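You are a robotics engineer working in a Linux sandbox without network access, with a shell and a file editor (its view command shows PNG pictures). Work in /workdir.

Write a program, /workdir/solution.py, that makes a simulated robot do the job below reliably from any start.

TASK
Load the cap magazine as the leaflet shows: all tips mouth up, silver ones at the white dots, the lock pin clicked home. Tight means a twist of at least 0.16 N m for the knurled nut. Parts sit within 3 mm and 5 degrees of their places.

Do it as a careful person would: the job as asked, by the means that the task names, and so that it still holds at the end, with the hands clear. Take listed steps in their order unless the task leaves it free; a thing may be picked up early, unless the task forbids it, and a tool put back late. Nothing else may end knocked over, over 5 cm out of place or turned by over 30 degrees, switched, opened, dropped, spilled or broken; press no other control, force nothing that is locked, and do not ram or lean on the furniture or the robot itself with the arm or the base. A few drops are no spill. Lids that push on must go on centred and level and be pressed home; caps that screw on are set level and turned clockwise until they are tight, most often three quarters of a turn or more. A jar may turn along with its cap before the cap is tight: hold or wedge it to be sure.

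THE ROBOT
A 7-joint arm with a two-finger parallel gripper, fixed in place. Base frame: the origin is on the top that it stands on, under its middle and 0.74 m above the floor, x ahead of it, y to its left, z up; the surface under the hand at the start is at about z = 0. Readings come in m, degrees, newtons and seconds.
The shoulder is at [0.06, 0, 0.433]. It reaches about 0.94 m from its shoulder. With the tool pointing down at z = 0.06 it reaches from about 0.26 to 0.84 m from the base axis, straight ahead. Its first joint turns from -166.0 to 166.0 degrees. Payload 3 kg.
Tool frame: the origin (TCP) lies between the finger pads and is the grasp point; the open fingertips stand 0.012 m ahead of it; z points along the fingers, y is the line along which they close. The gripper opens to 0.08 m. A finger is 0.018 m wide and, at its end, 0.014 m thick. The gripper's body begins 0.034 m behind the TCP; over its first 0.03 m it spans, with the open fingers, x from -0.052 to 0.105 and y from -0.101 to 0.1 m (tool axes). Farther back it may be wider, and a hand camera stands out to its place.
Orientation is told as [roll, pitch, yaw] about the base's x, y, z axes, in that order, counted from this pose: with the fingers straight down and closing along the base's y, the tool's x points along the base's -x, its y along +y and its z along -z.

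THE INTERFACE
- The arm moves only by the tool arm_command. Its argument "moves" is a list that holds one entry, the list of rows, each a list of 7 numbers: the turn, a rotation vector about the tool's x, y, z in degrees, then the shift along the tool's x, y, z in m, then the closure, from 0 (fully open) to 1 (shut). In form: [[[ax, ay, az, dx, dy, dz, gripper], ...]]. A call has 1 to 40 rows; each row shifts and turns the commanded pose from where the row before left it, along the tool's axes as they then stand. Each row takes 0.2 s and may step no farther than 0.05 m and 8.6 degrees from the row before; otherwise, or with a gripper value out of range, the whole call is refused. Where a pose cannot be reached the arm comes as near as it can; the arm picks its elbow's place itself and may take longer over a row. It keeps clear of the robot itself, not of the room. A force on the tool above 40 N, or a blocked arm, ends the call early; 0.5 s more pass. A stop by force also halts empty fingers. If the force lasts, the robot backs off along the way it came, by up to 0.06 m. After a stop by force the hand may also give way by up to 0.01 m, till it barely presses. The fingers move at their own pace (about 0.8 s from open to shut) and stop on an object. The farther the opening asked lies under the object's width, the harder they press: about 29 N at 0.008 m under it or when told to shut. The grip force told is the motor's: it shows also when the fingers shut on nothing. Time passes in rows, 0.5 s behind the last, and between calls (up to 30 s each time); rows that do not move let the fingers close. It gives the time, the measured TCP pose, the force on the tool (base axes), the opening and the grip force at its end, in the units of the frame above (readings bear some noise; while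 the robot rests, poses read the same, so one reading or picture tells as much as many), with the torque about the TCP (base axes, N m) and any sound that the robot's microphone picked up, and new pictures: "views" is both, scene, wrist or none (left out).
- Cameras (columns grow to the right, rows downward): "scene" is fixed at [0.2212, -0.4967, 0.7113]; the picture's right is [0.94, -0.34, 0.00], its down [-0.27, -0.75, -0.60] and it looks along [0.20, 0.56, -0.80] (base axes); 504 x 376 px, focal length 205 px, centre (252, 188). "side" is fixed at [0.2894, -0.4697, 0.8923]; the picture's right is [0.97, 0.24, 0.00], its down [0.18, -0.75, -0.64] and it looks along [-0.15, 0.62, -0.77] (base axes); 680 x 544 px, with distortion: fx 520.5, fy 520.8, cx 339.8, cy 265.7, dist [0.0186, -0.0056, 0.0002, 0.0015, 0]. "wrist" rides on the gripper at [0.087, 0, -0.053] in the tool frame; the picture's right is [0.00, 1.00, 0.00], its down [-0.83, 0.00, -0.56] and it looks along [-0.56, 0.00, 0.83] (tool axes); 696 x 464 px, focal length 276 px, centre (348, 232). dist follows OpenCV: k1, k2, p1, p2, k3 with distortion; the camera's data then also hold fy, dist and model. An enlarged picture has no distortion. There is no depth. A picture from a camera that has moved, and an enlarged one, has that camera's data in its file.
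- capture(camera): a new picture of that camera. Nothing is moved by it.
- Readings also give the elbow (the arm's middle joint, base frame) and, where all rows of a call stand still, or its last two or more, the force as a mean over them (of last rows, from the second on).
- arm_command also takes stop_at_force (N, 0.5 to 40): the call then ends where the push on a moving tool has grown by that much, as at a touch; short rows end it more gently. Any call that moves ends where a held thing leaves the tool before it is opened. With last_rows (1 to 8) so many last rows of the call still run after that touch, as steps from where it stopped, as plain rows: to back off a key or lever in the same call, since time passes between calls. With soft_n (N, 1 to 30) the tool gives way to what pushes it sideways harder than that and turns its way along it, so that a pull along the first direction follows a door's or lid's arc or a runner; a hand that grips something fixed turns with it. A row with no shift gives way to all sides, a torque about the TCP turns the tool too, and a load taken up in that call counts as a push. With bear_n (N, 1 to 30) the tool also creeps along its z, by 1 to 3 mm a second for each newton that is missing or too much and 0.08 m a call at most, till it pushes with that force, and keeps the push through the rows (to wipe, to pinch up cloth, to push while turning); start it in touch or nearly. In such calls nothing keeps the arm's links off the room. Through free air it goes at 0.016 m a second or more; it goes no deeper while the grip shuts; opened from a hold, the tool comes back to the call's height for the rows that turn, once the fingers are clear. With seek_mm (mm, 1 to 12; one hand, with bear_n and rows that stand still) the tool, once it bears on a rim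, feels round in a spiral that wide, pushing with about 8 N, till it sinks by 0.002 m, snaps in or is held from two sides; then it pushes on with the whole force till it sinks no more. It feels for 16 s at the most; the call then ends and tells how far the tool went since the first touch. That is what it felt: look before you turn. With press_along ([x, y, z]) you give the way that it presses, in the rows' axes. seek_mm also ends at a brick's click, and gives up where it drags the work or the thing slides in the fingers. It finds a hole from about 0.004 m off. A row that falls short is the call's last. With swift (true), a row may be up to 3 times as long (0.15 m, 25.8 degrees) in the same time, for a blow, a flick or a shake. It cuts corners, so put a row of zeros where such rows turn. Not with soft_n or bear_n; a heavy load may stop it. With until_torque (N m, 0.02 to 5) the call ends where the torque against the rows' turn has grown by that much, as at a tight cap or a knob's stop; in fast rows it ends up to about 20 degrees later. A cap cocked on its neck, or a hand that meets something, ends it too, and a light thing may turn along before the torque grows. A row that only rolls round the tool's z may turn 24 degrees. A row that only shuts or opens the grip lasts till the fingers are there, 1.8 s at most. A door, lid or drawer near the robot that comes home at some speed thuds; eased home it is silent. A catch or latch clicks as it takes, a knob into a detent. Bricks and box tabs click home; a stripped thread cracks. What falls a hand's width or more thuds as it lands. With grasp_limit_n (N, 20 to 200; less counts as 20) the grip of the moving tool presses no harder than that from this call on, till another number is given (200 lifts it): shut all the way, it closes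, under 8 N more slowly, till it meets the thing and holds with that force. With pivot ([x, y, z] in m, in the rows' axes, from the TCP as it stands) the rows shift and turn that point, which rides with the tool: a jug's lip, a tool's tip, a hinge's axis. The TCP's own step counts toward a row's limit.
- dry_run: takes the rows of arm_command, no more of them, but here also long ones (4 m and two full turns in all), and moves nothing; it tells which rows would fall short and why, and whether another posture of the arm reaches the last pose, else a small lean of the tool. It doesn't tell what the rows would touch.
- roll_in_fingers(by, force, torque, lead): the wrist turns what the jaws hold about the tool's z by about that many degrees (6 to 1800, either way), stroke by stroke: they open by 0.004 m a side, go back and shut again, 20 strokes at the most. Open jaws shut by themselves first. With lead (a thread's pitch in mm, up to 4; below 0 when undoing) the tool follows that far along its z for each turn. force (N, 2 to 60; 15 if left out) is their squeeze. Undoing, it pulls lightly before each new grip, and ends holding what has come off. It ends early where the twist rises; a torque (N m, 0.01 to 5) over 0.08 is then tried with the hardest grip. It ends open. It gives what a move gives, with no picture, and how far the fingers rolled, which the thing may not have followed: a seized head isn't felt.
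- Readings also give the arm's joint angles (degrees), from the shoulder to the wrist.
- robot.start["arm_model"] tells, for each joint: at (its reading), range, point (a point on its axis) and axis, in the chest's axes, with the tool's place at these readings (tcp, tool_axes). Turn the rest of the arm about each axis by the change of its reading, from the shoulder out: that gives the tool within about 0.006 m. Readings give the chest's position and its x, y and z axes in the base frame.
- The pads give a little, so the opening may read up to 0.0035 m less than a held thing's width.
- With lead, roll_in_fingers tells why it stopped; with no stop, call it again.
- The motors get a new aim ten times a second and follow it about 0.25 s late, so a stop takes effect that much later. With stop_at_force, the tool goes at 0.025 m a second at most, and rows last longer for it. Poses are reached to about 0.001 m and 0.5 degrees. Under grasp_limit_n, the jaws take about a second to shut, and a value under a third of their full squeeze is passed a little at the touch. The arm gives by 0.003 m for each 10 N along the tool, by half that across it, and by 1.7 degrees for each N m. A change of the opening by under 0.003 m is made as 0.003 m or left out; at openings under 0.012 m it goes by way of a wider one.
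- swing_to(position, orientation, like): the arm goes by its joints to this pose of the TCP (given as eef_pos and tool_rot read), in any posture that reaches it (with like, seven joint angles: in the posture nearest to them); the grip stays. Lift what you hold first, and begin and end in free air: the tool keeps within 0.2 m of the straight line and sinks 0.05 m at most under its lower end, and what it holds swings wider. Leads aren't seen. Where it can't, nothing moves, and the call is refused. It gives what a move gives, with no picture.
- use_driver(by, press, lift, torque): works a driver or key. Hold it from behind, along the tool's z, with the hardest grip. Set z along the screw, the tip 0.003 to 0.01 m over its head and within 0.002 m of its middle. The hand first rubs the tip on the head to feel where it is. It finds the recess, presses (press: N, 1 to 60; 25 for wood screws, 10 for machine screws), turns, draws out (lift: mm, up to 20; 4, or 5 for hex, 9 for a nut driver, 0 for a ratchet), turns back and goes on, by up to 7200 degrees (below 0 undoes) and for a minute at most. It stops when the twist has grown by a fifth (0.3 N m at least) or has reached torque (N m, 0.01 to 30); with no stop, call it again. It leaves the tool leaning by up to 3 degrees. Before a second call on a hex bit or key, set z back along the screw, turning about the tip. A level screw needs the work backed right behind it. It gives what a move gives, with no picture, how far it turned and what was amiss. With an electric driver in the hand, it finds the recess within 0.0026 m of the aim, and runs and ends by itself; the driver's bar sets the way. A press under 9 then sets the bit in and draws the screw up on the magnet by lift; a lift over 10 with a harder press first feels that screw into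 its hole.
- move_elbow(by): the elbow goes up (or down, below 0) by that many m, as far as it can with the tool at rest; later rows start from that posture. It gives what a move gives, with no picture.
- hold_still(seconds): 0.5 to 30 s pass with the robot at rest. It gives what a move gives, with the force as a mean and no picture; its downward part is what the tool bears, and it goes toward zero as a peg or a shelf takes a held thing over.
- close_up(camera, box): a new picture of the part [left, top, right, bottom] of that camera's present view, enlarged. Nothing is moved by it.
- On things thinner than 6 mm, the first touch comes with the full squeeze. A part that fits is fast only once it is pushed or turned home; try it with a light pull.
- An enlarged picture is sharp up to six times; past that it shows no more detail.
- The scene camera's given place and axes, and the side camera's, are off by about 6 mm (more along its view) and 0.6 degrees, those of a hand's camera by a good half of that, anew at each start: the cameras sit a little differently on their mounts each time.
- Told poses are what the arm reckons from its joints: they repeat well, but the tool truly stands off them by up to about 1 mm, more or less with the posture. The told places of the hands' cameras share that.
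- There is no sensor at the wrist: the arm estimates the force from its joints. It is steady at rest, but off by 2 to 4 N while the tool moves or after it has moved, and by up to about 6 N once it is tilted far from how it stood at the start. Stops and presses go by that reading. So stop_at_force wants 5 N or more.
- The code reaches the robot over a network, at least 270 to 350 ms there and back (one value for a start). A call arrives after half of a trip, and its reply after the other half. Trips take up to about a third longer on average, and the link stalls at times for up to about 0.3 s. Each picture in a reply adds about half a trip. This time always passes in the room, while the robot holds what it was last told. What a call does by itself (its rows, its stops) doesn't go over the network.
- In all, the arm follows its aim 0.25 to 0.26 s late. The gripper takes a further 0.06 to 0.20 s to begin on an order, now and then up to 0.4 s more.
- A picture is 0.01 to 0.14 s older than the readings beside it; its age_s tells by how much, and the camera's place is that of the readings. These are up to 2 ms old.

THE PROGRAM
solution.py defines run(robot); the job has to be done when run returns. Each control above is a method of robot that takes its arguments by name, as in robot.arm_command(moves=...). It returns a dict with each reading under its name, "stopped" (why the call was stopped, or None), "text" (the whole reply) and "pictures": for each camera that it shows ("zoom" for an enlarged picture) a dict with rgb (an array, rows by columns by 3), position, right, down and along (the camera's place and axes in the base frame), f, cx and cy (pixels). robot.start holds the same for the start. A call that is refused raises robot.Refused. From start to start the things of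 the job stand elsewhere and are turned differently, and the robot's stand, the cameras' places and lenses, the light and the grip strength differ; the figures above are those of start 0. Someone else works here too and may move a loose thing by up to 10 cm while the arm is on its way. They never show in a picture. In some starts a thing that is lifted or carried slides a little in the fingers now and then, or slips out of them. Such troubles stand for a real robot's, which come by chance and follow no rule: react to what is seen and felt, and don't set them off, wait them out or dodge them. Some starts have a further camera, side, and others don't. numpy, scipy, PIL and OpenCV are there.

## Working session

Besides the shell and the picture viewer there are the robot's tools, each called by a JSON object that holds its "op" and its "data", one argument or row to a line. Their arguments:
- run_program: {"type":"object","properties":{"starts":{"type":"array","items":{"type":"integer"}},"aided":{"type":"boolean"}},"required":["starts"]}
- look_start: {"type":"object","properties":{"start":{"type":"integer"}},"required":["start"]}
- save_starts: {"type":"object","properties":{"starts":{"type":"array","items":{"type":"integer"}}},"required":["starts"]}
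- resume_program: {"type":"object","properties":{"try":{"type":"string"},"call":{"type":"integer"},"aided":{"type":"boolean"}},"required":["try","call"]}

Start 0 reads:
time_s: 0.0
eef_pos: [0.4796, 0.069, 0.3334]
tool_rot: [-0.1, 0.1, -0.1]
wrist_force: [0.0, 0.0, 0.0]
wrist_torque: [0.0, 0.0, 0.0]
finger_gap: 0.0799
grasp_force: 0.1
joint angles: [7.2, -12.6, 2.2, 148.6, 0.6, 44.1, 8.9]
elbow: [0.0711, 0.0051, 0.759]
chest position: [-0.0001, -0.0002, 0.4332]
chest axes: [[1.0, 0.0, 0.0], [0.0, 1.0, 0.0], [0.0, 0.0, 1.0]]
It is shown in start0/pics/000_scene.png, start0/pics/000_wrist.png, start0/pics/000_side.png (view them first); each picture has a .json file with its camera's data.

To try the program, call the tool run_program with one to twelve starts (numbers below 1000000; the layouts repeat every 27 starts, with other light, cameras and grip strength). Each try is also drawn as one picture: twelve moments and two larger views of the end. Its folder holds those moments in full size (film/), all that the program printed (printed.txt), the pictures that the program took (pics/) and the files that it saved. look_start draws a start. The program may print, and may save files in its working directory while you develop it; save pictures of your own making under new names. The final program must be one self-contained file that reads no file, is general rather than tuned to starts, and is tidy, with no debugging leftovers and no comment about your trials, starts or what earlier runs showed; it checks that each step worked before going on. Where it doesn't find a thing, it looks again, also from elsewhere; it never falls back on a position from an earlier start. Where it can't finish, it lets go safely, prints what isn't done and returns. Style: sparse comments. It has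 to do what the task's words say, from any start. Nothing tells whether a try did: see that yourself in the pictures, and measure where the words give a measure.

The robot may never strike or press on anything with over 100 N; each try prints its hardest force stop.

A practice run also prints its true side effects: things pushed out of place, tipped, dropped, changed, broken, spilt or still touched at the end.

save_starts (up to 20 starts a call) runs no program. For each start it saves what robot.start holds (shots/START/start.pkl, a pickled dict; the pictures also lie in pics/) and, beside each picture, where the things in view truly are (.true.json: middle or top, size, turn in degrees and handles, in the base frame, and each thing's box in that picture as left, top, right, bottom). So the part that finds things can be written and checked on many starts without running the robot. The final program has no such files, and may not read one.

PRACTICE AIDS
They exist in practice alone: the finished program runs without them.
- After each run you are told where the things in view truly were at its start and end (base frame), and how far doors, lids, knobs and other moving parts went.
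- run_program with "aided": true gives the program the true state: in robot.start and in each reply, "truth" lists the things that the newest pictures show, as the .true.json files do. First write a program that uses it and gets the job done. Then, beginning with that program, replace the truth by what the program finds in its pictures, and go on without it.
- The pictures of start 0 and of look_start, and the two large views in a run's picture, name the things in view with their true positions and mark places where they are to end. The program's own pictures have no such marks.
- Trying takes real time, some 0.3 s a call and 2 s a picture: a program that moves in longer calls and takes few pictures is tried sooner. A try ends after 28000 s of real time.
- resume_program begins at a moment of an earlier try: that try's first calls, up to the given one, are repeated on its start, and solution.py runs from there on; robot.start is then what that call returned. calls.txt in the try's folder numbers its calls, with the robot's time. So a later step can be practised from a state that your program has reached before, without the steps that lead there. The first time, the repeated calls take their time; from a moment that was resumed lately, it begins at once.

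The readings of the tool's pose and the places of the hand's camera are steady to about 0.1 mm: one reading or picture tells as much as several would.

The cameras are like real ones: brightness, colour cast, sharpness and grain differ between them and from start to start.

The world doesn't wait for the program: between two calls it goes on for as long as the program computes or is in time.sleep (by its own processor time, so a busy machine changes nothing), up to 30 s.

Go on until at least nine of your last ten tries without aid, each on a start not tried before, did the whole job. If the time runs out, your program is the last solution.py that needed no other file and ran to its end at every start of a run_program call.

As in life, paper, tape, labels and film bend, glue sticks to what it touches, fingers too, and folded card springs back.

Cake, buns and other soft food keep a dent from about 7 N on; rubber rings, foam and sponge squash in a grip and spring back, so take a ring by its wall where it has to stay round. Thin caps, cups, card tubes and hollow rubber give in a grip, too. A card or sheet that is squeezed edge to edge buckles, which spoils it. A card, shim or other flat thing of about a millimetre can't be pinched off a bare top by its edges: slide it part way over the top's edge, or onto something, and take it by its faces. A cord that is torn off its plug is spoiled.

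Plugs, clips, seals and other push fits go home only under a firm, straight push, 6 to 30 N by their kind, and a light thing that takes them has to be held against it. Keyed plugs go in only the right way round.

```bash
cd /workdir; ls -laR . | head -50; for f in start0/pics/*.json; do echo $f; cat $f; echo; done; nproc; free -g; python3 -c "import cv2, scipy, numpy; print(cv2.__version__, scipy.__version__, numpy.__version__)"
```

```text
.:
total 16
drwxr-xr-x  4 agent agent 4096 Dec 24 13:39 .
drwxr-xr-x 22 root  root  4096 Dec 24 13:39 ..
drwxr-xr-x  2 agent agent 4096 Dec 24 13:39 pics
drwxr-xr-x  3 agent agent 4096 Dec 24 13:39 start0

./pics:
total 8
drwxr-xr-x 2 agent agent 4096 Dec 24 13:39 .
drwxr-xr-x 4 agent agent 4096 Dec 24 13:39 ..

./start0:
total 12
drwxr-xr-x 3 agent agent 4096 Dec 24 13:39 .
drwxr-xr-x 4 agent agent 4096 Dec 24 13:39 ..
drwxr-xr-x 2 agent agent 4096 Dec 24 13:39 pics

./start0/pics:
total 1112
drwxr-xr-x 2 agent agent   4096 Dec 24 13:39 .
drwxr-xr-x 3 agent agent   4096 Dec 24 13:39 ..
-rw-r--r-- 1 agent agent    198 Jan  1  1970 000_scene.json
-rw-r--r-- 1 agent agent 291114 Jan  1  1970 000_scene.png
-rw-r--r-- 1 agent agent    275 Jan  1  1970 000_side.json
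-rw-r--r-- 1 agent agent 437556 Jan  1  1970 000_side.png
-rw-r--r-- 1 agent agent    195 Jan  1  1970 000_wrist.json
-rw-r--r-- 1 agent agent 382082 Jan  1  1970 000_wrist.png
start0/pics/000_scene.json
{"position": [0.2212, -0.4967, 0.7113], "right": [0.9416, -0.3368, 0.0], "down": [-0.2699, -0.7547, -0.598], "along": [0.2014, 0.5631, -0.8015], "f": 204.9, "cx": 252.0, "cy": 188.0, "age_s": 0.034}
start0/pics/000_side.json
{"position": [0.2894, -0.4697, 0.8923], "right": [0.9707, 0.2402, 0.0], "down": [0.185, -0.7478, -0.6376], "along": [-0.1531, 0.6189, -0.7704], "f": 520.5, "cx": 339.8, "cy": 265.7, "fy": 520.8, "dist": [0.0186, -0.0056, 0.0002, 0.0015, 0], "model": "radial", "age_s": 0.024}
start0/pics/000_wrist.json
{"position": [0.3938, 0.0693, 0.3869], "right": [0.0011, 1.0, -0.0018], "down": [0.8272, 0.0001, 0.5619], "along": [0.5619, -0.0021, -0.8272], "f": 275.9, "cx": 348.0, "cy": 232.0, "age_s": 0.04}
2
               total        used        free      shared  buff/cache   available
Mem:               3           0           3           0           0           3
Swap:              0           0           0
4.12.0 1.16.1 2.3.5
```

View /workdir/start0/pics/000_scene.png

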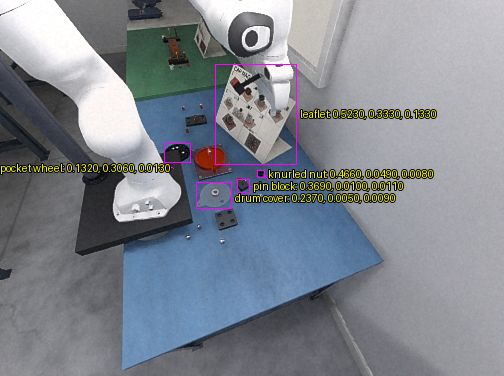

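View /workdir/start0/pics/000_wrist.png

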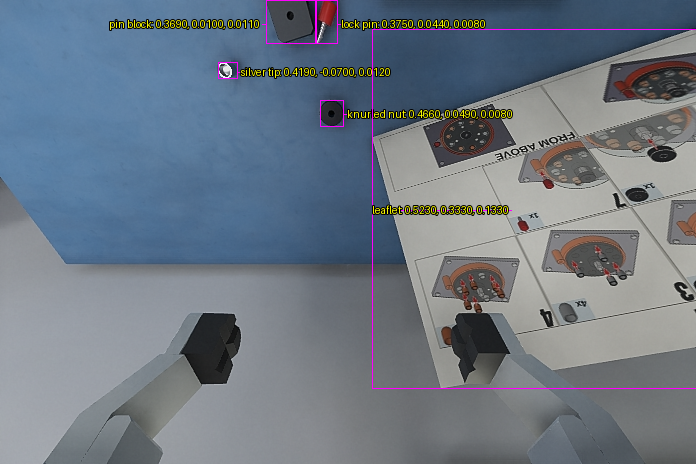

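View /workdir/start0/pics/000_side.png

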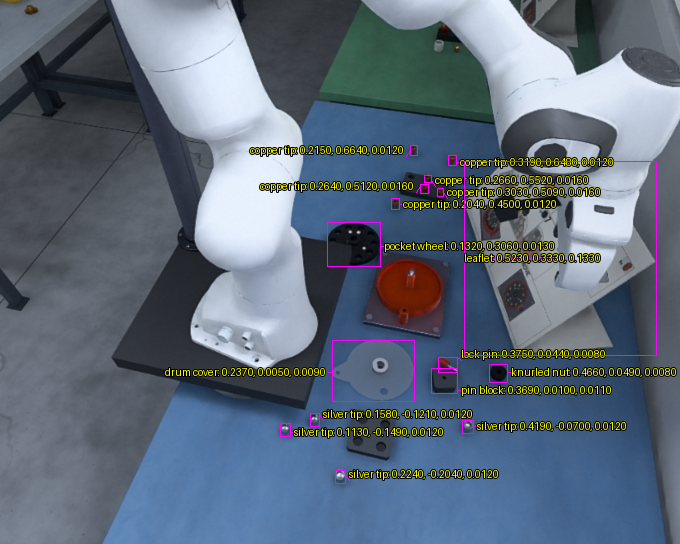

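{"op": "save_starts", "data": {
  "starts": [0,1,2,3,4,5,6,7,8,9,10,11,12,13,14,15,16,17,18,19]
}}

```text
shots/0: start.pkl, pics/000_scene.true.json, pics/000_wrist.true.json, pics/000_side.true.json
shots/1: start.pkl, pics/000_scene.true.json, pics/000_wrist.true.json, pics/000_side.true.json
shots/2: start.pkl, pics/000_scene.true.json, pics/000_wrist.true.json, pics/000_side.true.json
shots/3: start.pkl, pics/000_scene.true.json, pics/000_wrist.true.json, pics/000_side.true.json
shots/4: start.pkl, pics/000_scene.true.json, pics/000_wrist.true.json, pics/000_side.true.json
shots/5: start.pkl, pics/000_scene.true.json, pics/000_wrist.true.json, pics/000_side.true.json
shots/6: start.pkl, pics/000_scene.true.json, pics/000_wrist.true.json, pics/000_side.true.json
shots/7: start.pkl, pics/000_scene.true.json, pics/000_wrist.true.json, pics/000_side.true.json
shots/8: start.pkl, pics/000_scene.true.json, pics/000_wrist.true.json, pics/000_side.true.json
shots/9: start.pkl, pics/000_scene.true.json, pics/000_wrist.true.json, pics/000_side.true.json
shots/10: start.pkl, pics/000_scene.true.json, pics/000_wrist.true.json, pics/000_side.true.json
shots/11: start.pkl, pics/000_scene.true.json, pics/000_wrist.true.json, pics/000_side.true.json
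shots/12: start.pkl, pics/000_scene.true.json, pics/000_wrist.true.json, pics/000_side.true.json
shots/13: start.pkl, pics/000_scene.true.json, pics/000_wrist.true.json, pics/000_side.true.json
shots/14: start.pkl, pics/000_scene.true.json, pics/000_wrist.true.json, pics/000_side.true.json
shots/15: start.pkl, pics/000_scene.true.json, pics/000_wrist.true.json, pics/000_side.true.json
shots/16: start.pkl, pics/000_scene.true.json, pics/000_wrist.true.json, pics/000_side.true.json
shots/17: start.pkl, pics/000_scene.true.json, pics/000_wrist.true.json, pics/000_side.true.json
shots/18: start.pkl, pics/000_scene.true.json, pics/000_wrist.true.json, pics/000_side.true.json
shots/19: start.pkl, pics/000_scene.true.json, pics/000_wrist.true.json, pics/000_side.true.json
```

{"op": "save_starts", "data": {
  "starts": [20,21,22,23,24,25,26]
}}

```text
shots/20: start.pkl, pics/000_scene.true.json, pics/000_wrist.true.json, pics/000_side.true.json
shots/21: start.pkl, pics/000_scene.true.json, pics/000_wrist.true.json, pics/000_side.true.json
shots/22: start.pkl, pics/000_scene.true.json, pics/000_wrist.true.json, pics/000_side.true.json
shots/23: start.pkl, pics/000_scene.true.json, pics/000_wrist.true.json, pics/000_side.true.json
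shots/24: start.pkl, pics/000_scene.true.json, pics/000_wrist.true.json, pics/000_side.true.json
shots/25: start.pkl, pics/000_scene.true.json, pics/000_wrist.true.json, pics/000_side.true.json
shots/26: start.pkl, pics/000_scene.true.json, pics/000_wrist.true.json, pics/000_side.true.json
```

```bash
cd /workdir; ls shots/0 shots/0/pics; cat shots/0/pics/000_side.true.json; echo; python3 -c "
import pickle
d=pickle.load(open('shots/0/start.pkl','rb'))
for k,v in d.items():
    if k=='pictures':
        for c,p in v.items(): print(c,{a:(b.shape if hasattr(b,'shape') else b) for a,b in p.items()})
    else: print(k,':',v)
"
```

```text
shots/0:
pics
start.pkl

shots/0/pics:
000_scene.json
000_scene.png
000_scene.true.json
000_side.json
000_side.png
000_side.true.json
000_wrist.json
000_wrist.png
000_wrist.true.json
{"time_s": 0.0, "things": [{"name": "pocket wheel", "centre": [0.132, 0.306, 0.013], "size": [0.121, 0.121, 0.025], "yaw": -45.0, "tilt": 0, "foot_top_z": [0.0, 0.025], "box": [327, 222, 380, 266]}, {"name": "copper tip", "centre": [0.204, 0.45, 0.012], "size": [0.016, 0.016, 0.023], "yaw": 34.0, "tilt": 0, "foot_top_z": [0.0, 0.023], "box": [391, 198, 399, 209]}, {"name": "copper tip", "centre": [0.319, 0.648, 0.012], "size": [0.016, 0.016, 0.023], "yaw": -71.0, "tilt": 0, "foot_top_z": [0.0, 0.023], "box": [448, 155, 456, 165]}, {"name": "copper tip", "centre": [0.264, 0.512, 0.016], "size": [0.016, 0.016, 0.023], "yaw": -94.0, "tilt": 0, "foot_top_z": [0.004, 0.027], "box": [420, 184, 428, 193]}, {"name": "copper tip", "centre": [0.266, 0.552, 0.016], "size": [0.016, 0.016, 0.023], "yaw": -94.0, "tilt": 0, "foot_top_z": [0.004, 0.027], "box": [424, 175, 431, 182]}, {"name": "copper tip", "centre": [0.303, 0.509, 0.016], "size": [0.016, 0.016, 0.023], "yaw":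 -94.0, "tilt": 0, "foot_top_z": [0.004, 0.027], "box": [437, 188, 443, 196]}, {"name": "copper tip", "centre": [0.215, 0.664, 0.012], "size": [0.016, 0.016, 0.023], "yaw": 104.0, "tilt": 0, "foot_top_z": [0.0, 0.023], "box": [410, 145, 417, 155]}, {"name": "silver tip", "centre": [0.158, -0.121, 0.012], "size": [0.016, 0.016, 0.023], "yaw": 87.0, "tilt": 0, "foot_top_z": [0.0, 0.023], "box": [310, 413, 319, 426]}, {"name": "silver tip", "centre": [0.113, -0.149, 0.012], "size": [0.016, 0.016, 0.023], "yaw": 6.0, "tilt": 0, "foot_top_z": [0.0, 0.023], "box": [280, 423, 290, 436]}, {"name": "silver tip", "centre": [0.224, -0.204, 0.012], "size": [0.016, 0.016, 0.023], "yaw": 5.0, "tilt": 0, "foot_top_z": [0.0, 0.023], "box": [335, 470, 345, 483]}, {"name": "silver tip", "centre": [0.419, -0.07, 0.012], "size": [0.016, 0.016, 0.023], "yaw": -32.0, "tilt": 0, "foot_top_z": [0.0, 0.023], "box": [462, 420, 473, 433]}, {"name": "drum cover", "centre": [0.237, 0.005, 0.009], "size": [0.154, 0.127, 0.018], "yaw": -160.0, "tilt": 0, "foot_top_z": [0.0, 0.018], "box": [332, 340, 414, 401]}, {"name": "knurled nut", "centre": [0.466, 0.049, 0.008], "size": [0.031, 0.029, 0.016], "yaw": 4.0, "tilt": 0, "foot_top_z": [0.0, 0.016], "box": [489, 364, 507, 382]}, {"name": "lock pin", "centre": [0.375, 0.044, 0.008], "size": [0.016, 0.016, 0.039], "yaw": 65.0, "tilt": 90, "foot_top_z": [-0.004, 0.019], "box": [438, 357, 457, 372]}, {"name": "pin block", "centre": [0.369, 0.01, 0.011], "size": [0.04, 0.04, 0.021], "yaw": -75.0, "tilt": 0, "foot_top_z": [0.0, 0.021], "box": [431, 368, 457, 393]}, {"name": "leaflet", "centre": [0.523, 0.333, 0.133], "size": [0.42, 0.193, 0.265], "yaw": -71.0, "tilt": 0, "foot_top_z": [0.0, 0.265], "box": [464, 161, 656, 355]}]}
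stopped : None
text : time_s: 0.0
eef_pos: [0.4796, 0.069, 0.3334]
tool_rot: [-0.1, 0.1, -0.1]
wrist_force: [0.0, 0.0, 0.0]
wrist_torque: [0.0, 0.0, 0.0]
finger_gap: 0.0799
grasp_force: 0.1
joint angles: [7.2, -12.6, 2.2, 148.6, 0.6, 44.1, 8.9]
elbow: [0.0711, 0.0051, 0.759]
chest position: [-0.0001, -0.0002, 0.4332]
chest axes: [[1.0, 0.0, 0.0], [0.0, 1.0, 0.0], [0.0, 0.0, 1.0]]
time_s : 0.0
eef_pos : [0.4796, 0.069, 0.3334]
tool_rot : [-0.1, 0.1, -0.1]
wrist_force : [0.0, 0.0, 0.0]
wrist_torque : [0.0, 0.0, 0.0]
finger_gap : 0.0799
grasp_force : 0.1
joint angles : [7.2, -12.6, 2.2, 148.6, 0.6, 44.1, 8.9]
elbow : [0.0711, 0.0051, 0.759]
chest position : [-0.0001, -0.0002, 0.4332]
chest axes : [[1.0, 0.0, 0.0], [0.0, 1.0, 0.0], [0.0, 0.0, 1.0]]
scene {'position': (3,), 'right': (3,), 'down': (3,), 'along': (3,), 'f': 204.9, 'cx': 252.0, 'cy': 188.0, 'age_s': 0.034, 'rgb': (376, 504, 3)}
wrist {'position': (3,), 'right': (3,), 'down': (3,), 'along': (3,), 'f': 275.9, 'cx': 348.0, 'cy': 232.0, 'age_s': 0.04, 'rgb': (464, 696, 3)}
side {'position': (3,), 'right': (3,), 'down': (3,), 'along': (3,), 'f': 520.5, 'cx': 339.8, 'cy': 265.7, 'fy': 520.8, 'dist': (5,), 'model': 'radial', 'age_s': 0.024, 'rgb': (544, 680, 3)}
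arm_model : {'at': [7.19, -12.58, 2.18, 148.57, 0.61, 44.08, 8.93], 'range': [[-164.0, 164.0], [-99.0, 99.0], [-164.0, 164.0], [6.0, 174.0], [-164.0, 164.0], [-33.0, 179.0], [-209.0, 119.0]], 'point': [[0.06, 0.0, 0.0], [0.06, 0.0, 0.0], [-0.0083, -0.0086, 0.3084], [0.0711, 0.0046, 0.3264], [0.3932, 0.0556, 0.1075], [0.3932, 0.0556, 0.1075], [0.4801, 0.069, 0.0004]], 'axis': [[0.0, 0.0, 1.0], [-0.1252, 0.9921, 0.0], [-0.2161, -0.0273, 0.976], [-0.1619, 0.9868, -0.0083], [0.6865, 0.1066, -0.7193], [-0.1543, 0.988, -0.0008], [-0.0011, -0.001, -1.0]], 'slides': [False, False, False, False, False, False, False], 'tcp': [0.4799, 0.0689, -0.0996], 'tool_axes': [[-1.0, 0.001, 0.0011], [0.001, 1.0, -0.001], [-0.0011, -0.001, -1.0]]}
```

```bash
cd /workdir; mkdir -p tmp; cat > tmp/ls_truth.py <<'E'
import json,glob,pickle,sys
for s in range(27):
    seen={}
    d=pickle.load(open(f'shots/{s}/start.pkl','rb'))
    for f in glob.glob(f'shots/{s}/pics/*.true.json'):
        for t in json.load(open(f))['things']:
            seen[(t['name'],tuple(t['centre']))]=t
    print('START',s,d['eef_pos'],d['tool_rot'],list(d['pictures']), d['pictures']['wrist']['f'], d['pictures']['wrist']['rgb'].shape)
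    for k in sorted(seen):
        t=seen[k]; print('   ',t['name'],t['centre'],t['size'],t['yaw'],t['tilt'],t['foot_top_z'])
E
python3 tmp/ls_truth.py | head -150
```

```text
START 0 [0.4796, 0.069, 0.3334] [-0.1, 0.1, -0.1] ['scene', 'wrist', 'side'] 275.9 (464, 696, 3)
    copper tip [0.204, 0.45, 0.012] [0.016, 0.016, 0.023] 34.0 0 [0.0, 0.023]
    copper tip [0.215, 0.664, 0.012] [0.016, 0.016, 0.023] 104.0 0 [0.0, 0.023]
    copper tip [0.264, 0.512, 0.016] [0.016, 0.016, 0.023] -94.0 0 [0.004, 0.027]
    copper tip [0.266, 0.552, 0.016] [0.016, 0.016, 0.023] -94.0 0 [0.004, 0.027]
    copper tip [0.303, 0.509, 0.016] [0.016, 0.016, 0.023] -94.0 0 [0.004, 0.027]
    copper tip [0.319, 0.648, 0.012] [0.016, 0.016, 0.023] -71.0 0 [0.0, 0.023]
    drum cover [0.237, 0.005, 0.009] [0.154, 0.127, 0.018] -160.0 0 [0.0, 0.018]
    knurled nut [0.466, 0.049, 0.008] [0.031, 0.029, 0.016] 4.0 0 [0.0, 0.016]
    leaflet [0.523, 0.333, 0.133] [0.42, 0.193, 0.265] -71.0 0 [0.0, 0.265]
    lock pin [0.375, 0.044, 0.008] [0.016, 0.016, 0.039] 65.0 90 [-0.004, 0.019]
    pin block [0.369, 0.01, 0.011] [0.04, 0.04, 0.021] -75.0 0 [0.0, 0.021]
    pocket wheel [0.132, 0.306, 0.013] [0.121, 0.121, 0.025] -45.0 0 [0.0, 0.025]
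    silver tip [0.113, -0.149, 0.012] [0.016, 0.016, 0.023] 6.0 0 [0.0, 0.023]
    silver tip [0.158, -0.121, 0.012] [0.016, 0.016, 0.023] 87.0 0 [0.0, 0.023]
    silver tip [0.224, -0.204, 0.012] [0.016, 0.016, 0.023] 5.0 0 [0.0, 0.023]
    silver tip [0.419, -0.07, 0.012] [0.016, 0.016, 0.023] -32.0 0 [0.0, 0.023]
START 1 [0.4756, 0.0954, 0.2964] [0.0, 0.0, 0.1] ['scene', 'wrist', 'side'] 275.9 (464, 696, 3)
    copper tip [0.485, 0.487, 0.012] [0.016, 0.016, 0.023] 52.0 0 [0.0, 0.023]
    copper tip [0.559, 0.486, 0.012] [0.016, 0.016, 0.023] -95.0 0 [0.0, 0.023]
    copper tip [0.573, 0.352, 0.012] [0.016, 0.016, 0.023] -121.0 0 [0.0, 0.023]
    copper tip [0.583, 0.416, 0.012] [0.016, 0.016, 0.023] -8.0 0 [0.0, 0.023]
    copper tip [0.744, 0.39, 0.016] [0.016, 0.016, 0.023] -171.0 0 [0.004, 0.027]
    copper tip [0.75, 0.351, 0.016] [0.016, 0.016, 0.023] -171.0 0 [0.004, 0.027]
    drum cover [0.298, 0.071, 0.009] [0.154, 0.127, 0.018] 150.0 0 [0.0, 0.018]
    knurled nut [0.665, 0.25, 0.008] [0.031, 0.029, 0.016] -55.0 0 [0.0, 0.016]
    leaflet [0.671, -0.069, 0.133] [0.42, 0.193, 0.265] -124.0 0 [0.0, 0.265]
    lock pin [0.373, -0.102, 0.008] [0.016, 0.016, 0.039] -104.0 90 [0.0, 0.016]
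    pin block [0.417, -0.021, 0.011] [0.04, 0.04, 0.021] -135.0 0 [0.0, 0.021]
    pocket wheel [0.405, 0.374, 0.013] [0.121, 0.121, 0.025] 170.0 0 [0.0, 0.025]
    silver tip [0.16, -0.073, 0.012] [0.016, 0.016, 0.023] 50.0 0 [0.0, 0.023]
    silver tip [0.208, -0.028, 0.016] [0.016, 0.016, 0.023] -124.0 0 [0.004, 0.027]
    silver tip [0.242, -0.05, 0.016] [0.016, 0.016, 0.023] -124.0 0 [0.004, 0.027]
    silver tip [0.246, -0.25, 0.012] [0.016, 0.016, 0.023] -111.0 0 [0.0, 0.023]
START 2 [0.4735, 0.2559, 0.3311] [0.0, 0.0, 0.0] ['scene', 'wrist', 'side'] 275.9 (464, 696, 3)
    copper tip [0.116, 0.525, 0.012] [0.016, 0.016, 0.023] 22.0 0 [0.0, 0.023]
    copper tip [0.26, 0.6, 0.016] [0.016, 0.016, 0.023] -90.0 0 [0.004, 0.027]
    copper tip [0.311, 0.79, 0.012] [0.016, 0.016, 0.023] 56.0 0 [0.0, 0.023]
    copper tip [0.321, 0.673, 0.012] [0.016, 0.016, 0.023] -55.0 0 [0.0, 0.023]
    copper tip [0.321, 0.724, 0.012] [0.016, 0.016, 0.023] 123.0 0 [0.0, 0.023]
    copper tip [0.388, 0.62, 0.012] [0.016, 0.016, 0.023] -59.0 0 [0.0, 0.023]
    drum cover [0.237, 0.105, 0.009] [0.154, 0.127, 0.018] -160.0 0 [0.0, 0.018]
    knurled nut [0.488, 0.537, 0.008] [0.031, 0.029, 0.016] 36.0 0 [0.0, 0.016]
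    leaflet [0.534, 0.187, 0.133] [0.42, 0.193, 0.265] -94.0 0 [0.0, 0.265]
    lock pin [0.39, 0.204, 0.008] [0.016, 0.016, 0.039] 56.0 90 [0.0, 0.016]
    pin block [0.36, 0.13, 0.011] [0.04, 0.04, 0.021] -90.0 0 [0.0, 0.021]
    pocket wheel [0.317, 0.459, 0.013] [0.121, 0.121, 0.025] -29.0 0 [0.0, 0.025]
    silver tip [0.251, -0.144, 0.012] [0.016, 0.016, 0.023] 155.0 0 [0.0, 0.023]
    silver tip [0.32, -0.047, 0.012] [0.016, 0.016, 0.023] -122.0 0 [0.0, 0.023]
    silver tip [0.366, 0.006, 0.012] [0.016, 0.016, 0.023] -102.0 0 [0.0, 0.023]
START 3 [0.3649, 0.3479, 0.2951] [0.0, 0.0, 0.0] ['scene', 'wrist', 'side'] 275.9 (464, 696, 3)
    copper tip [0.684, 0.265, 0.012] [0.016, 0.016, 0.023] 40.0 0 [0.0, 0.023]
    copper tip [0.69, 0.457, 0.012] [0.016, 0.016, 0.023] -96.0 0 [0.0, 0.023]
    copper tip [0.722, 0.404, 0.016] [0.016, 0.016, 0.023] -139.0 0 [0.004, 0.027]
    copper tip [0.749, 0.373, 0.016] [0.016, 0.016, 0.023] -139.0 0 [0.004, 0.027]
    copper tip [0.779, 0.4, 0.016] [0.016, 0.016, 0.023] -139.0 0 [0.004, 0.027]
    copper tip [0.795, 0.294, 0.012] [0.016, 0.016, 0.023] -135.0 0 [0.0, 0.023]
    drum cover [0.383, 0.054, 0.009] [0.154, 0.127, 0.018] 151.0 0 [0.0, 0.018]
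    knurled nut [0.721, 0.306, 0.008] [0.031, 0.029, 0.016] 118.0 0 [0.0, 0.016]
    lock pin [0.522, -0.103, 0.008] [0.016, 0.016, 0.039] 51.0 90 [0.0, 0.016]
    pocket wheel [0.569, 0.406, 0.013] [0.121, 0.121, 0.025] 50.0 0 [0.0, 0.025]
    silver tip [0.237, -0.175, 0.012] [0.016, 0.016, 0.023] 33.0 0 [0.0, 0.023]
    silver tip [0.254, 0.014, 0.016] [0.016, 0.016, 0.023] -140.0 0 [0.004, 0.027]
    silver tip [0.28, -0.017, 0.016] [0.016, 0.016, 0.023] -140.0 0 [0.004, 0.027]
    silver tip [0.337, -0.137, 0.012] [0.016, 0.016, 0.023] -169.0 0 [0.0, 0.023]
START 4 [0.2122, 0.4627, 0.2807] [0.0, 0.0, 0.1] ['scene', 'wrist', 'side'] 275.9 (464, 696, 3)
    copper tip [0.56, 0.414, 0.012] [0.016, 0.016, 0.023] -113.0 0 [0.0, 0.023]
    copper tip [0.636, 0.337, 0.012] [0.016, 0.016, 0.023] 40.0 0 [0.0, 0.023]
    copper tip [0.662, 0.265, 0.012] [0.016, 0.016, 0.023] 112.0 0 [0.0, 0.023]
    copper tip [0.71, 0.137, 0.016] [0.016, 0.016, 0.023] -159.0 0 [0.004, 0.027]
    copper tip [0.733, 0.188, 0.016] [0.016, 0.016, 0.023] -159.0 0 [0.004, 0.027]
    copper tip [0.759, 0.266, 0.012] [0.016, 0.016, 0.023] 161.0 0 [0.0, 0.023]
    drum cover [0.267, 0.044, 0.009] [0.154, 0.127, 0.018] 129.0 0 [0.0, 0.018]
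    knurled nut [0.651, 0.498, 0.008] [0.031, 0.029, 0.016] -160.0 0 [0.0, 0.016]
    lock pin [0.521, -0.091, 0.008] [0.016, 0.016, 0.039] 160.0 90 [0.0, 0.016]
    pocket wheel [0.515, 0.301, 0.013] [0.121, 0.121, 0.025] 117.0 0 [0.0, 0.025]
    silver tip [0.204, -0.041, 0.012] [0.016, 0.016, 0.023] 69.0 0 [0.0, 0.023]
    silver tip [0.225, -0.237, 0.012] [0.016, 0.016, 0.023] 132.0 0 [0.0, 0.023]
    silver tip [0.24, -0.099, 0.016] [0.016, 0.016, 0.023] -135.0 0 [0.004, 0.027]
    silver tip [0.269, -0.127, 0.016] [0.016, 0.016, 0.023] -135.0 0 [0.004, 0.027]
START 5 [0.0752, 0.4103, 0.3016] [0.0, 0.0, 0.0] ['scene', 'wrist', 'side'] 275.9 (464, 696, 3)
    copper tip [0.074, 0.606, 0.012] [0.016, 0.016, 0.023] -144.0 0 [0.0, 0.023]
    copper tip [0.14, 0.566, 0.012] [0.016, 0.016, 0.023] 143.0 0 [0.0, 0.023]
    copper tip [0.26, 0.6, 0.016] [0.016, 0.016, 0.023] -90.0 0 [0.004, 0.027]
    copper tip [0.424, 0.534, 0.012] [0.016, 0.016, 0.023] 68.0 0 [0.0, 0.023]
    copper tip [0.428, 0.603, 0.012] [0.016, 0.016, 0.023] 46.0 0 [0.0, 0.023]
    copper tip [0.491, 0.576, 0.012] [0.016, 0.016, 0.023] -66.0 0 [0.0, 0.023]
    copper tip block [0.26, 0.62, 0.008] [0.072, 0.114, 0.015] -90.0 0 [0.0, 0.015]
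    drum cover [0.237, 0.105, 0.009] [0.154, 0.127, 0.018] -160.0 0 [0.0, 0.018]
    knurled nut [0.383, 0.314, 0.008] [0.031, 0.029, 0.016] -29.0 0 [0.0, 0.016]
    lock pin [0.361, 0.069, 0.008] [0.016, 0.016, 0.039] 82.0 90 [0.0, 0.016]
    pocket wheel [0.29, 0.481, 0.013] [0.121, 0.121, 0.025] -147.0 0 [0.0, 0.025]
    silver tip [0.174, -0.01, 0.012] [0.016, 0.016, 0.023] 104.0 0 [0.0, 0.023]
    silver tip [0.322, -0.016, 0.012] [0.016, 0.016, 0.023] -92.0 0 [0.0, 0.023]
    silver tip [0.364, -0.041, 0.012] [0.016, 0.016, 0.023] 74.0 0 [0.0, 0.023]
    silver tip [0.421, -0.003, 0.012] [0.016, 0.016, 0.023] 74.0 0 [0.0, 0.023]
START 6 [-0.0099, 0.433, 0.3728] [0.0, 0.0, 0.0] ['scene', 'wrist', 'side'] 275.9 (464, 696, 3)
    copper tip [0.046, 0.509, 0.012] [0.016, 0.016, 0.023] -120.0 0 [0.0, 0.023]
    copper tip [0.086, 0.57, 0.012] [0.016, 0.016, 0.023] -16.0 0 [0.0, 0.023]
    copper tip [0.198, 0.526, 0.012] [0.016, 0.016, 0.023] 131.0 0 [0.0, 0.023]
    copper tip [0.225, 0.706, 0.012] [0.016, 0.016, 0.023] 174.0 0 [0.0, 0.023]
    copper tip [0.373, 0.591, 0.016] [0.016, 0.016, 0.023] -74.0 0 [0.004, 0.027]
    copper tip [0.426, 0.615, 0.012] [0.016, 0.016, 0.023] 105.0 0 [0.0, 0.023]
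    drum cover [0.235, 0.105, 0.009] [0.154, 0.127, 0.018] -162.0 0 [0.0, 0.018]
    knurled nut [0.423, 0.24, 0.008] [0.031, 0.029, 0.016] 167.0 0 [0.0, 0.016]
    lock pin [0.385, 0.187, 0.008] [0.016, 0.016, 0.039] -129.0 90 [0.0, 0.016]
    pocket wheel [0.036, 0.325, 0.013] [0.121, 0.121, 0.025] -84.0 0 [0.0, 0.025]
    silver tip [0.16, -0.039, 0.016] [0.016, 0.016, 0.023] -87.0 0 [0.004, 0.027]
    silver tip [0.162, -0.079, 0.016] [0.016, 0.016, 0.023] -87.0 0 [0.004, 0.027]
    silver tip [0.2, -0.036, 0.016] [0.016, 0.016, 0.023] -87.0 0 [0.004, 0.027]
    silver tip [0.373, 0.008, 0.012] [0.016, 0.016, 0.023] 119.0 0 [0.0, 0.023]
START 7 [0.4802, -0.0952, 0.3122] [0.0, 0.0, 0.0] ['scene', 'wrist', 'side'] 275.9 (464, 696, 3)
    copper tip [0.584, 0.217, 0.012] [0.016, 0.016, 0.023] -160.0 0 [0.0, 0.023]
    copper tip [0.656, 0.191, 0.016] [0.016, 0.016, 0.023] -170.0 0 [0.004, 0.027]
    copper tip [0.663, 0.152, 0.016] [0.016, 0.016, 0.023] -170.0 0 [0.004, 0.027]
    copper tip [0.779, 0.188, 0.012] [0.016, 0.016, 0.023] -30.0 0 [0.0, 0.023]
    copper tip [0.796, 0.288, 0.012] [0.016, 0.016, 0.023] -114.0 0 [0.0, 0.023]
    copper tip [0.844, 0.296, 0.012] [0.016, 0.016, 0.023] -55.0 0 [0.0, 0.023]
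    drum cover [0.313, -0.022, 0.009] [0.154, 0.127, 0.018] 155.0 0 [0.0, 0.018]
    knurled nut [0.616, 0.358, 0.008] [0.031, 0.029, 0.016] -14.0 0 [0.0, 0.016]
    leaflet [0.67, -0.188, 0.133] [0.42, 0.193, 0.265] -134.0 0 [0.0, 0.265]
    lock pin [0.494, -0.121, 0.008] [0.016, 0.016, 0.039] 12.0 90 [0.0, 0.016]
    pin block [0.417, -0.092, 0.011] [0.04, 0.04, 0.021] -135.0 0 [0.0, 0.021]
    pocket wheel [0.411, 0.338, 0.013] [0.121, 0.121, 0.025] -165.0 0 [0.0, 0.025]
    silver tip [0.24, -0.099, 0.016] [0.016, 0.016, 0.023] -135.0 0 [0.004, 0.027]
    silver tip [0.244, -0.291, 0.012] [0.016, 0.016, 0.023] -110.0 0 [0.0, 0.023]
    silver tip [0.291, -0.207, 0.012] [0.016, 0.016, 0.023] -57.0 0 [0.0, 0.023]
    silver tip [0.386, -0.213, 0.012] [0.016, 0.016, 0.023] -82.0 0 [0.0, 0.023]
START 8 [0.334, 0.352, 0.3546] [0.0, 0.0, 0.0] ['scene', 'wrist', 'side'] 275.9 (464, 696, 3)
    copper tip [0.09, 0.506, 0.012] [0.016, 0.016, 0.023] 175.0 0 [0.0, 0.023]
    copper tip [0.138, 0.622, 0.012] [0.016, 0.016, 0.023] -138.0 0 [0.0, 0.023]
    copper tip [0.17, 0.491, 0.012] [0.016, 0.016, 0.023] -105.0 0 [0.0, 0.023]
    copper tip [0.274, 0.496, 0.016] [0.016, 0.016, 0.023] -93.0 0 [0.004, 0.027]
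    copper tip [0.314, 0.494, 0.016] [0.016, 0.016, 0.023] -93.0 0 [0.004, 0.027]
    copper tip [0.316, 0.534, 0.016] [0.016, 0.016, 0.023] -93.0 0 [0.004, 0.027]
    copper tip block [0.275, 0.516, 0.008] [0.072, 0.114, 0.015] -93.0 0 [0.0, 0.015]
    drum cover [0.218, 0.008, 0.009] [0.154, 0.127, 0.018] -159.0 0 [0.0, 0.018]
    knurled nut [0.395, 0.515, 0.008] [0.031, 0.029, 0.016] 53.0 0 [0.0, 0.016]
    leaflet [0.565, 0.129, 0.133] [0.42, 0.193, 0.265] -95.0 0 [0.0, 0.265]
    lock pin [0.408, 0.12, 0.008] [0.016, 0.016, 0.039] -126.0 90 [0.0, 0.016]
    pocket wheel [0.116, 0.371, 0.013] [0.121, 0.121, 0.025] -36.0 0 [0.0, 0.025]
    silver tip [0.159, -0.105, 0.012] [0.016, 0.016, 0.023] -133.0 0 [0.0, 0.023]
    silver tip [0.276, -0.176, 0.012] [0.016, 0.016, 0.023] -86.0 0 [0.0, 0.023]
    silver tip [0.372, -0.087, 0.012] [0.016, 0.016, 0.023] -79.0 0 [0.0, 0.023]
    silver tip [0.376, -0.182, 0.012] [0.016, 0.016, 0.023] 31.0 0 [0.0, 0.023]
START 9 [0.2817, 0.2821, 0.3516] [0.0, 0.0, 0.0] ['scene', 'wrist', 'side'] 275.9 (464, 696, 3)
    copper tip [0.071, 0.503, 0.012] [0.016, 0.016, 0.023] -36.0 0 [0.0, 0.023]
    copper tip [0.175, 0.723, 0.012] [0.016, 0.016, 0.023] -18.0 0 [0.0, 0.023]
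    copper tip [0.236, 0.502, 0.012] [0.016, 0.016, 0.023] 101.0 0 [0.0, 0.023]
    copper tip [0.252, 0.607, 0.016] [0.016, 0.016, 0.023] -88.0 0 [0.004, 0.027]Traceback (most recent call last):
  File "/workdir/tmp/ls_truth.py", line 10, in <module>
    t=seen[k]; print('   ',t['name'],t['centre'],t['size'],t['yaw'],t['tilt'],t['foot_top_z'])
               ~~~~~^^^^^^^^^^^^^^^^^^^^^^^^^^^^^^^^^^^^^^^^^^^^^^^^^^^^^^^^^^^^^^^^^^^^^^^^^^
BrokenPipeError: [Errno 32] Broken pipe
```

```bash
cd /workdir; cat > tmp/mont.py <<'E'
import cv2,sys,numpy as np
def mont(files,cols,out,scale=1.0,labels=None):
    ims=[cv2.imread(f) if isinstance(f,str) else f for f in files]
    ims=[cv2.resize(i,None,fx=scale,fy=scale,interpolation=cv2.INTER_AREA if scale<1 else cv2.INTER_CUBIC) for i in ims]
    h=max(i.shape[0] for i in ims); w=max(i.shape[1] for i in ims)
    rows=(len(ims)+cols-1)//cols
    M=np.zeros((rows*h,cols*w,3),np.uint8)
    for k,i in enumerate(ims):
        M[k//cols*h:k//cols*h+i.shape[0],k%cols*w:k%cols*w+i.shape[1]]=i
        if labels: cv2.putText(M,str(labels[k]),(k%cols*w+3,k//cols*h+16),0,0.5,(0,255,255),1)
    cv2.imwrite(out,M)
if __name__=='__main__':
    mont(sys.argv[4:],int(sys.argv[2]),sys.argv[1],float(sys.argv[3]),[f.split('/')[-1][:-4] for f in sys.argv[4:]])
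E
python3 -c "
import sys; sys.path.insert(0,'tmp')
from mont import mont
mont([f'shots/{s}/pics/000_side.png' for s in range(1,10)],3,'tmp/m.png',0.9,list(range(1,10)))
"
```

```text
(no output)
```

View /workdir/tmp/m.png

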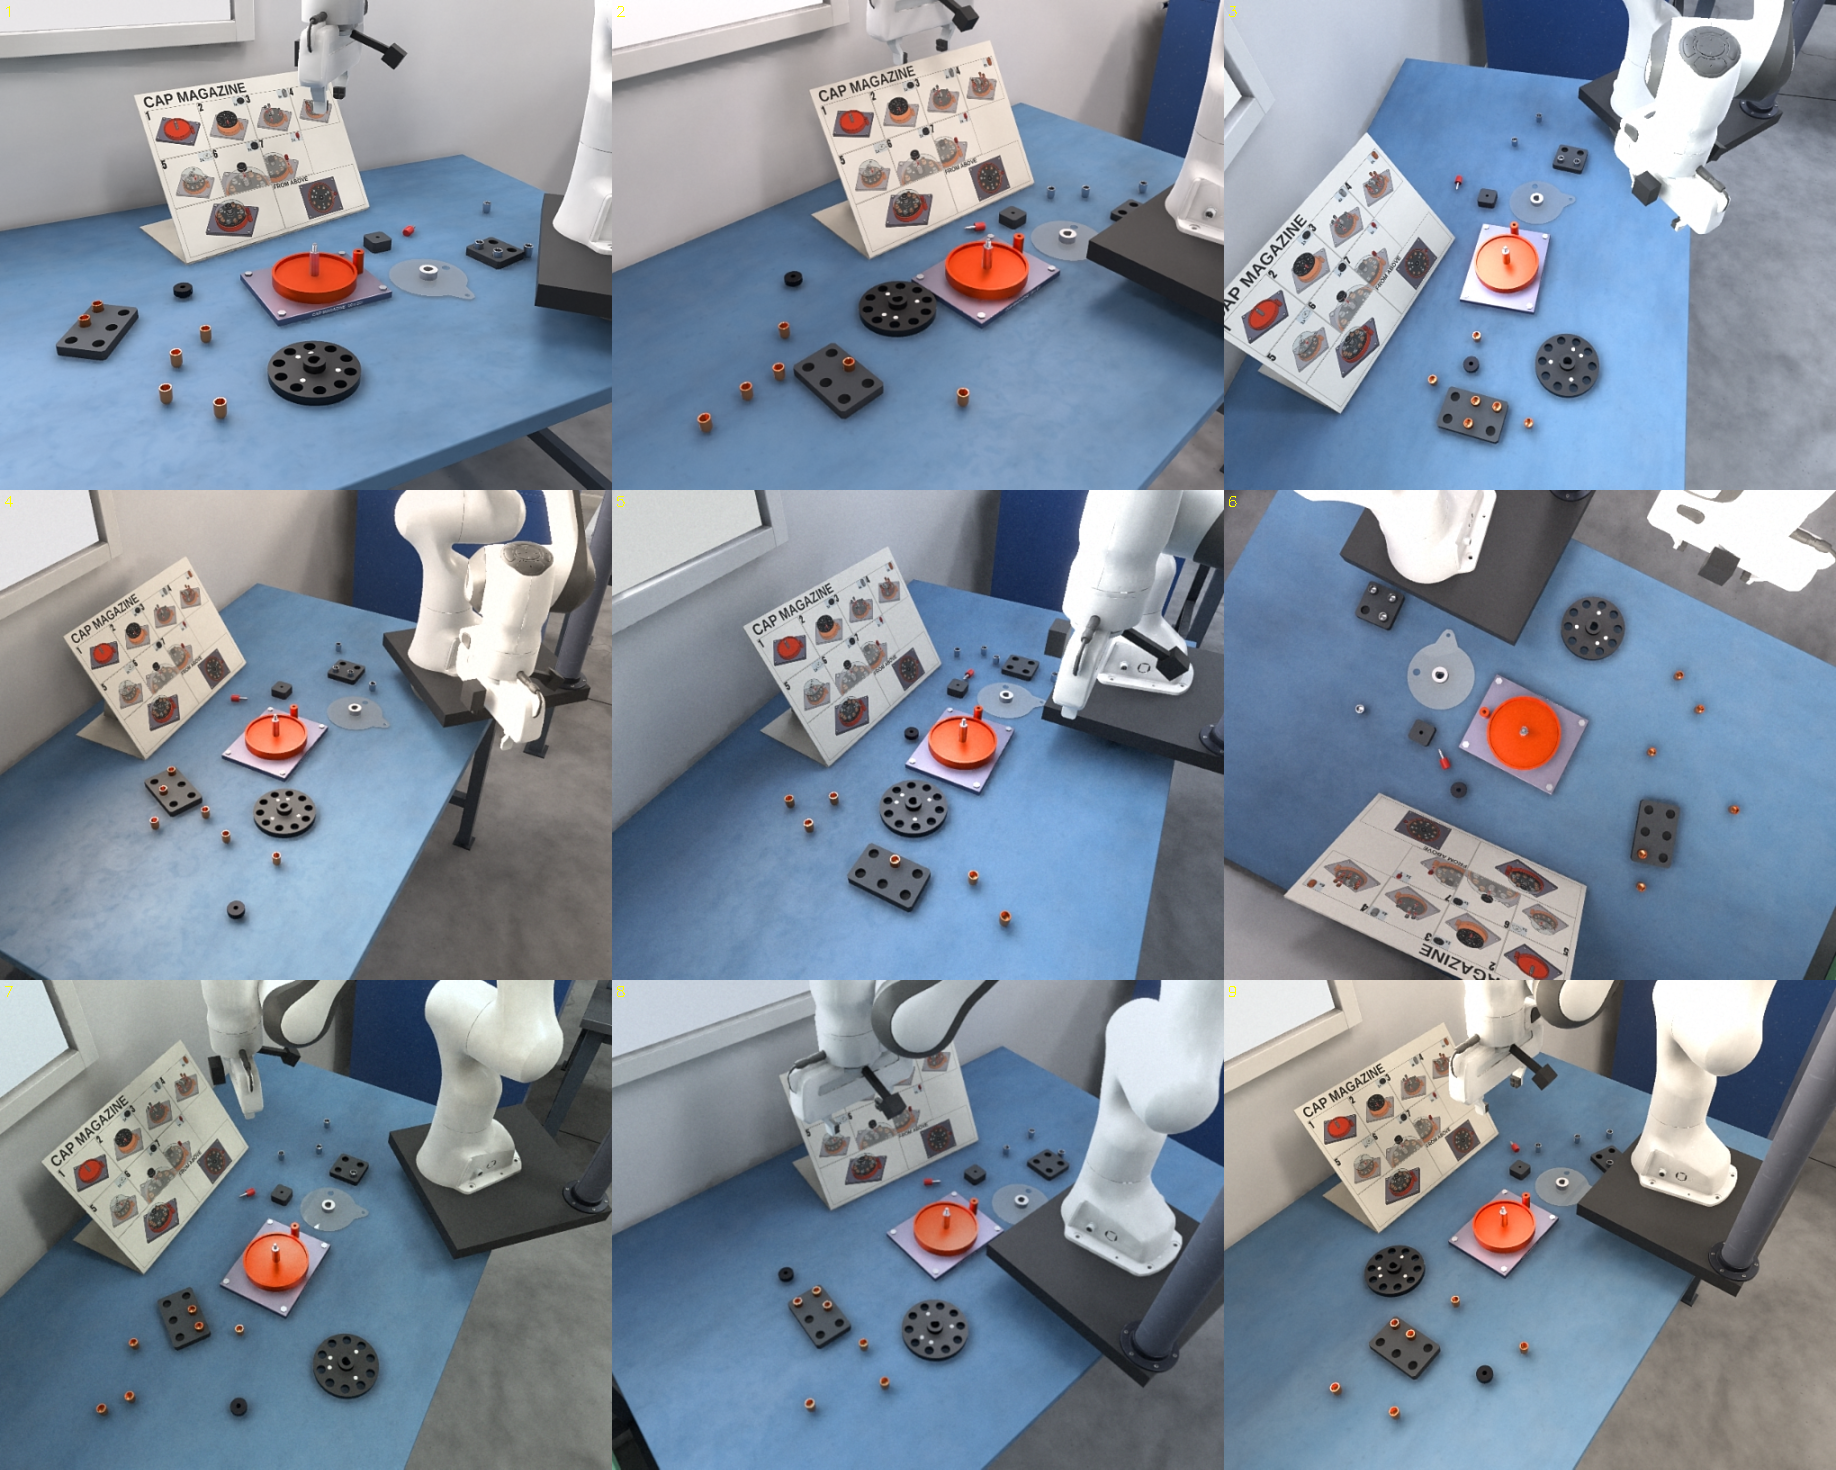

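{"op": "look_start", "data": {
  "start": 1
}}

```text
time_s: 0.0
eef_pos: [0.4756, 0.0954, 0.2964]
tool_rot: [0.0, 0.0, 0.1]
wrist_force: [0.0, 0.0, 0.0]
wrist_torque: [0.0, 0.0, 0.0]
finger_gap: 0.08
grasp_force: 0.1
joint angles: [10.4, -7.8, 2.5, 150.2, 0.6, 37.6, 12.4]
elbow: [0.0971, 0.0108, 0.7571]
chest position: [-0.0, -0.0, 0.433]
chest axes: [[1.0, 0.0004, 0.0], [-0.0004, 1.0, 0.0], [0.0, 0.0, 1.0]]
pictures: runs/003_start1/pics/000_scene.png, runs/003_start1/pics/000_wrist.png, runs/003_start1/pics/000_side.png
```

```bash
cd /workdir; cat > solution.py <<'E'
import numpy as np, cv2, pickle
def run(robot):
    def z(cam, box, name):
        r = robot.close_up(camera=cam, box=box)
        p = r['pictures']['zoom']
        print(name, p['rgb'].shape, {k: v for k, v in p.items() if k != 'rgb'})
        cv2.imwrite(name + '.png', p['rgb'][..., ::-1])
    print(robot.start.get('truth'))
    z('side', [145, 70, 415, 295], 'leaf')
    z('side', [150, 105, 280, 205], 'leaf1')
    z('side', [255, 90, 385, 190], 'leaf2')
    z('side', [165, 155, 295, 255], 'leaf3')
    z('side', [270, 145, 400, 245], 'leaf4')
    z('side', [265, 255, 445, 370], 'drum')
    z('side', [395, 235, 535, 345], 'cover')
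    z('side', [285, 365, 415, 460], 'wheel')
    z('side', [165, 300, 265, 420], 'tips')
E
```

```text
(no output)
```

{"op": "run_program", "data": {
  "starts": [1],
  "aided": true
}}

```text
start 1: the program ran to its end; ended at 4 s after 9 calls; force stops 0; side effects: none; picture: runs/004_start1/film.png
truly, at the start (base frame, m): pocket wheel middle [0.405, 0.374, 0.013], turned 170.0 degrees; copper tip middle [0.559, 0.486, 0.012], turned -95.0 degrees; copper tip middle [0.485, 0.487, 0.012], turned 52.0 degrees; copper tip middle [0.573, 0.352, 0.012], turned -121.0 degrees; copper tip middle [0.744, 0.39, 0.016], turned -171.0 degrees; copper tip middle [0.583, 0.416, 0.012], turned -8.0 degrees; copper tip middle [0.75, 0.351, 0.016], turned -171.0 degrees; silver tip middle [0.16, -0.073, 0.012], turned 50.0 degrees; silver tip middle [0.208, -0.028, 0.016], turned -124.0 degrees; silver tip middle [0.246, -0.25, 0.012], turned -111.0 degrees; silver tip middle [0.242, -0.05, 0.016], turned -124.0 degrees; drum cover middle [0.298, 0.071, 0.009], turned 150.0 degrees; knurled nut middle [0.665, 0.25, 0.008], turned -55.0 degrees; lock pin middle [0.373, -0.102, 0.008], turned -104.0 degrees; pin block middle [0.417, -0.021, 0.011], turned -135.0 degrees; leaflet middle [0.671, -0.069, 0.133], turned -124.0 degrees
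truly, at the end (base frame, m): pocket wheel middle [0.405, 0.374, 0.013], turned 170.0 degrees; copper tip middle [0.559, 0.486, 0.012], turned -95.0 degrees; copper tip middle [0.485, 0.487, 0.012], turned 52.0 degrees; copper tip middle [0.573, 0.352, 0.012], turned -121.0 degrees; copper tip middle [0.744, 0.39, 0.016], turned -171.0 degrees; copper tip middle [0.583, 0.416, 0.012], turned -8.0 degrees; copper tip middle [0.75, 0.351, 0.016], turned -171.0 degrees; silver tip middle [0.16, -0.073, 0.012], turned 50.0 degrees; silver tip middle [0.208, -0.028, 0.016], turned -124.0 degrees; silver tip middle [0.246, -0.25, 0.012], turned -111.0 degrees; silver tip middle [0.242, -0.05, 0.016], turned -124.0 degrees; drum cover middle [0.298, 0.071, 0.009], turned 150.0 degrees; knurled nut middle [0.665, 0.25, 0.008], turned -55.0 degrees; lock pin middle [0.373, -0.102, 0.008], turned -104.0 degrees; pin block middle [0.417, -0.021, 0.011], turned -135.0 degrees; leaflet middle [0.671, -0.069, 0.133], turned -124.0 degrees
04, 0.021], 'yaw': -135.0, 'tilt': 0, 'foot_top_z': [0.0, 0.021]}, {'name': 'leaflet', 'centre': [0.671, -0.069, 0.133], 'size': [0.42, 0.193, 0.265], 'yaw': -124.0, 'tilt': 0, 'foot_top_z': [0.0, 0.265]}]
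leaf (545, 680, 3) {'position': array([0.1832, 1.0418, 0.5327]), 'right': array([-0.9421, -0.3352,  0.    ]), 'down': array([-0.1445,  0.4061, -0.9023]), 'along': array([ 0.3025, -0.8501, -0.4311]), 'f': 1786.2, 'cx': 485.0, 'cy': 474.2, 'age_s': 0.114}
leaf1 (545, 680, 3) {'position': array([0.1832, 1.0418, 0.5327]), 'right': array([-0.9421, -0.3352,  0.    ]), 'down': array([-0.1445,  0.4061, -0.9023]), 'along': array([ 0.3025, -0.8501, -0.4311]), 'f': 3851.1, 'cx': 992.9, 'cy': 851.1, 'age_s': 0.061}
leaf2 (545, 680, 3) {'position': array([0.1832, 1.0418, 0.5327]), 'right': array([-0.9421, -0.3352,  0.    ]), 'down': array([-0.1445,  0.4061, -0.9023]), 'along': array([ 0.3025, -0.8501, -0.4311]), 'f': 3851.1, 'cx': 443.7, 'cy': 929.6, 'age_s': 0.064}
leaf3 (545, 680, 3) {'position': array([0.1832, 1.0418, 0.5327]), 'right': array([-0.9421, -0.3352,  0.    ]), 'down': array([-0.1445,  0.4061, -0.9023]), 'along': array([ 0.3025, -0.8501, -0.4311]), 'f': 3848.7, 'cx': 914.3, 'cy': 589.8, 'age_s': 0.061}
leaf4 (545, 680, 3) {'position': array([0.1832, 1.0418, 0.5327]), 'right': array([-0.9421, -0.3352,  0.    ]), 'down': array([-0.1445,  0.4061, -0.9023]), 'along': array([ 0.3025, -0.8501, -0.4311]), 'f': 3851.1, 'cx': 365.2, 'cy': 642.1, 'age_s': 0.094}
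drum (545, 680, 3) {'position': array([0.1832, 1.0418, 0.5327]), 'right': array([-0.9421, -0.3352,  0.    ]), 'down': array([-0.1445,  0.4061, -0.9023]), 'along': array([ 0.3025, -0.8501, -0.4311]), 'f': 2781.3, 'cx': 282.6, 'cy': 95.9, 'age_s': 0.081}
cover (545, 680, 3) {'position': array([0.1832, 1.0418, 0.5327]), 'right': array([-0.9421, -0.3352,  0.    ]), 'down': array([-0.1445,  0.4061, -0.9023]), 'along': array([ 0.3025, -0.8501, -0.4311]), 'f': 3584.4, 'cx': -268.7, 'cy': 154.2, 'age_s': 0.104}
wheel (545, 680, 3) {'position': array([0.1832, 1.0418, 0.5327]), 'right': array([-0.9421, -0.3352,  0.    ]), 'down': array([-0.1445,  0.4061, -0.9023]), 'along': array([ 0.3025, -0.8501, -0.4311]), 'f': 3851.1, 'cx': 286.7, 'cy': -494.3, 'age_s': 0.088}
tips (545, 680, 3) {'position': array([0.1832, 1.0418, 0.5327]), 'right': array([-0.9421, -0.3352,  0.    ]), 'down': array([-0.1445,  0.4061, -0.9023]), 'along': array([ 0.3025, -0.8501, -0.4311]), 'f': 3347.8, 'cx': 907.7, 'cy': -155.9, 'age_s': 0.091}
```

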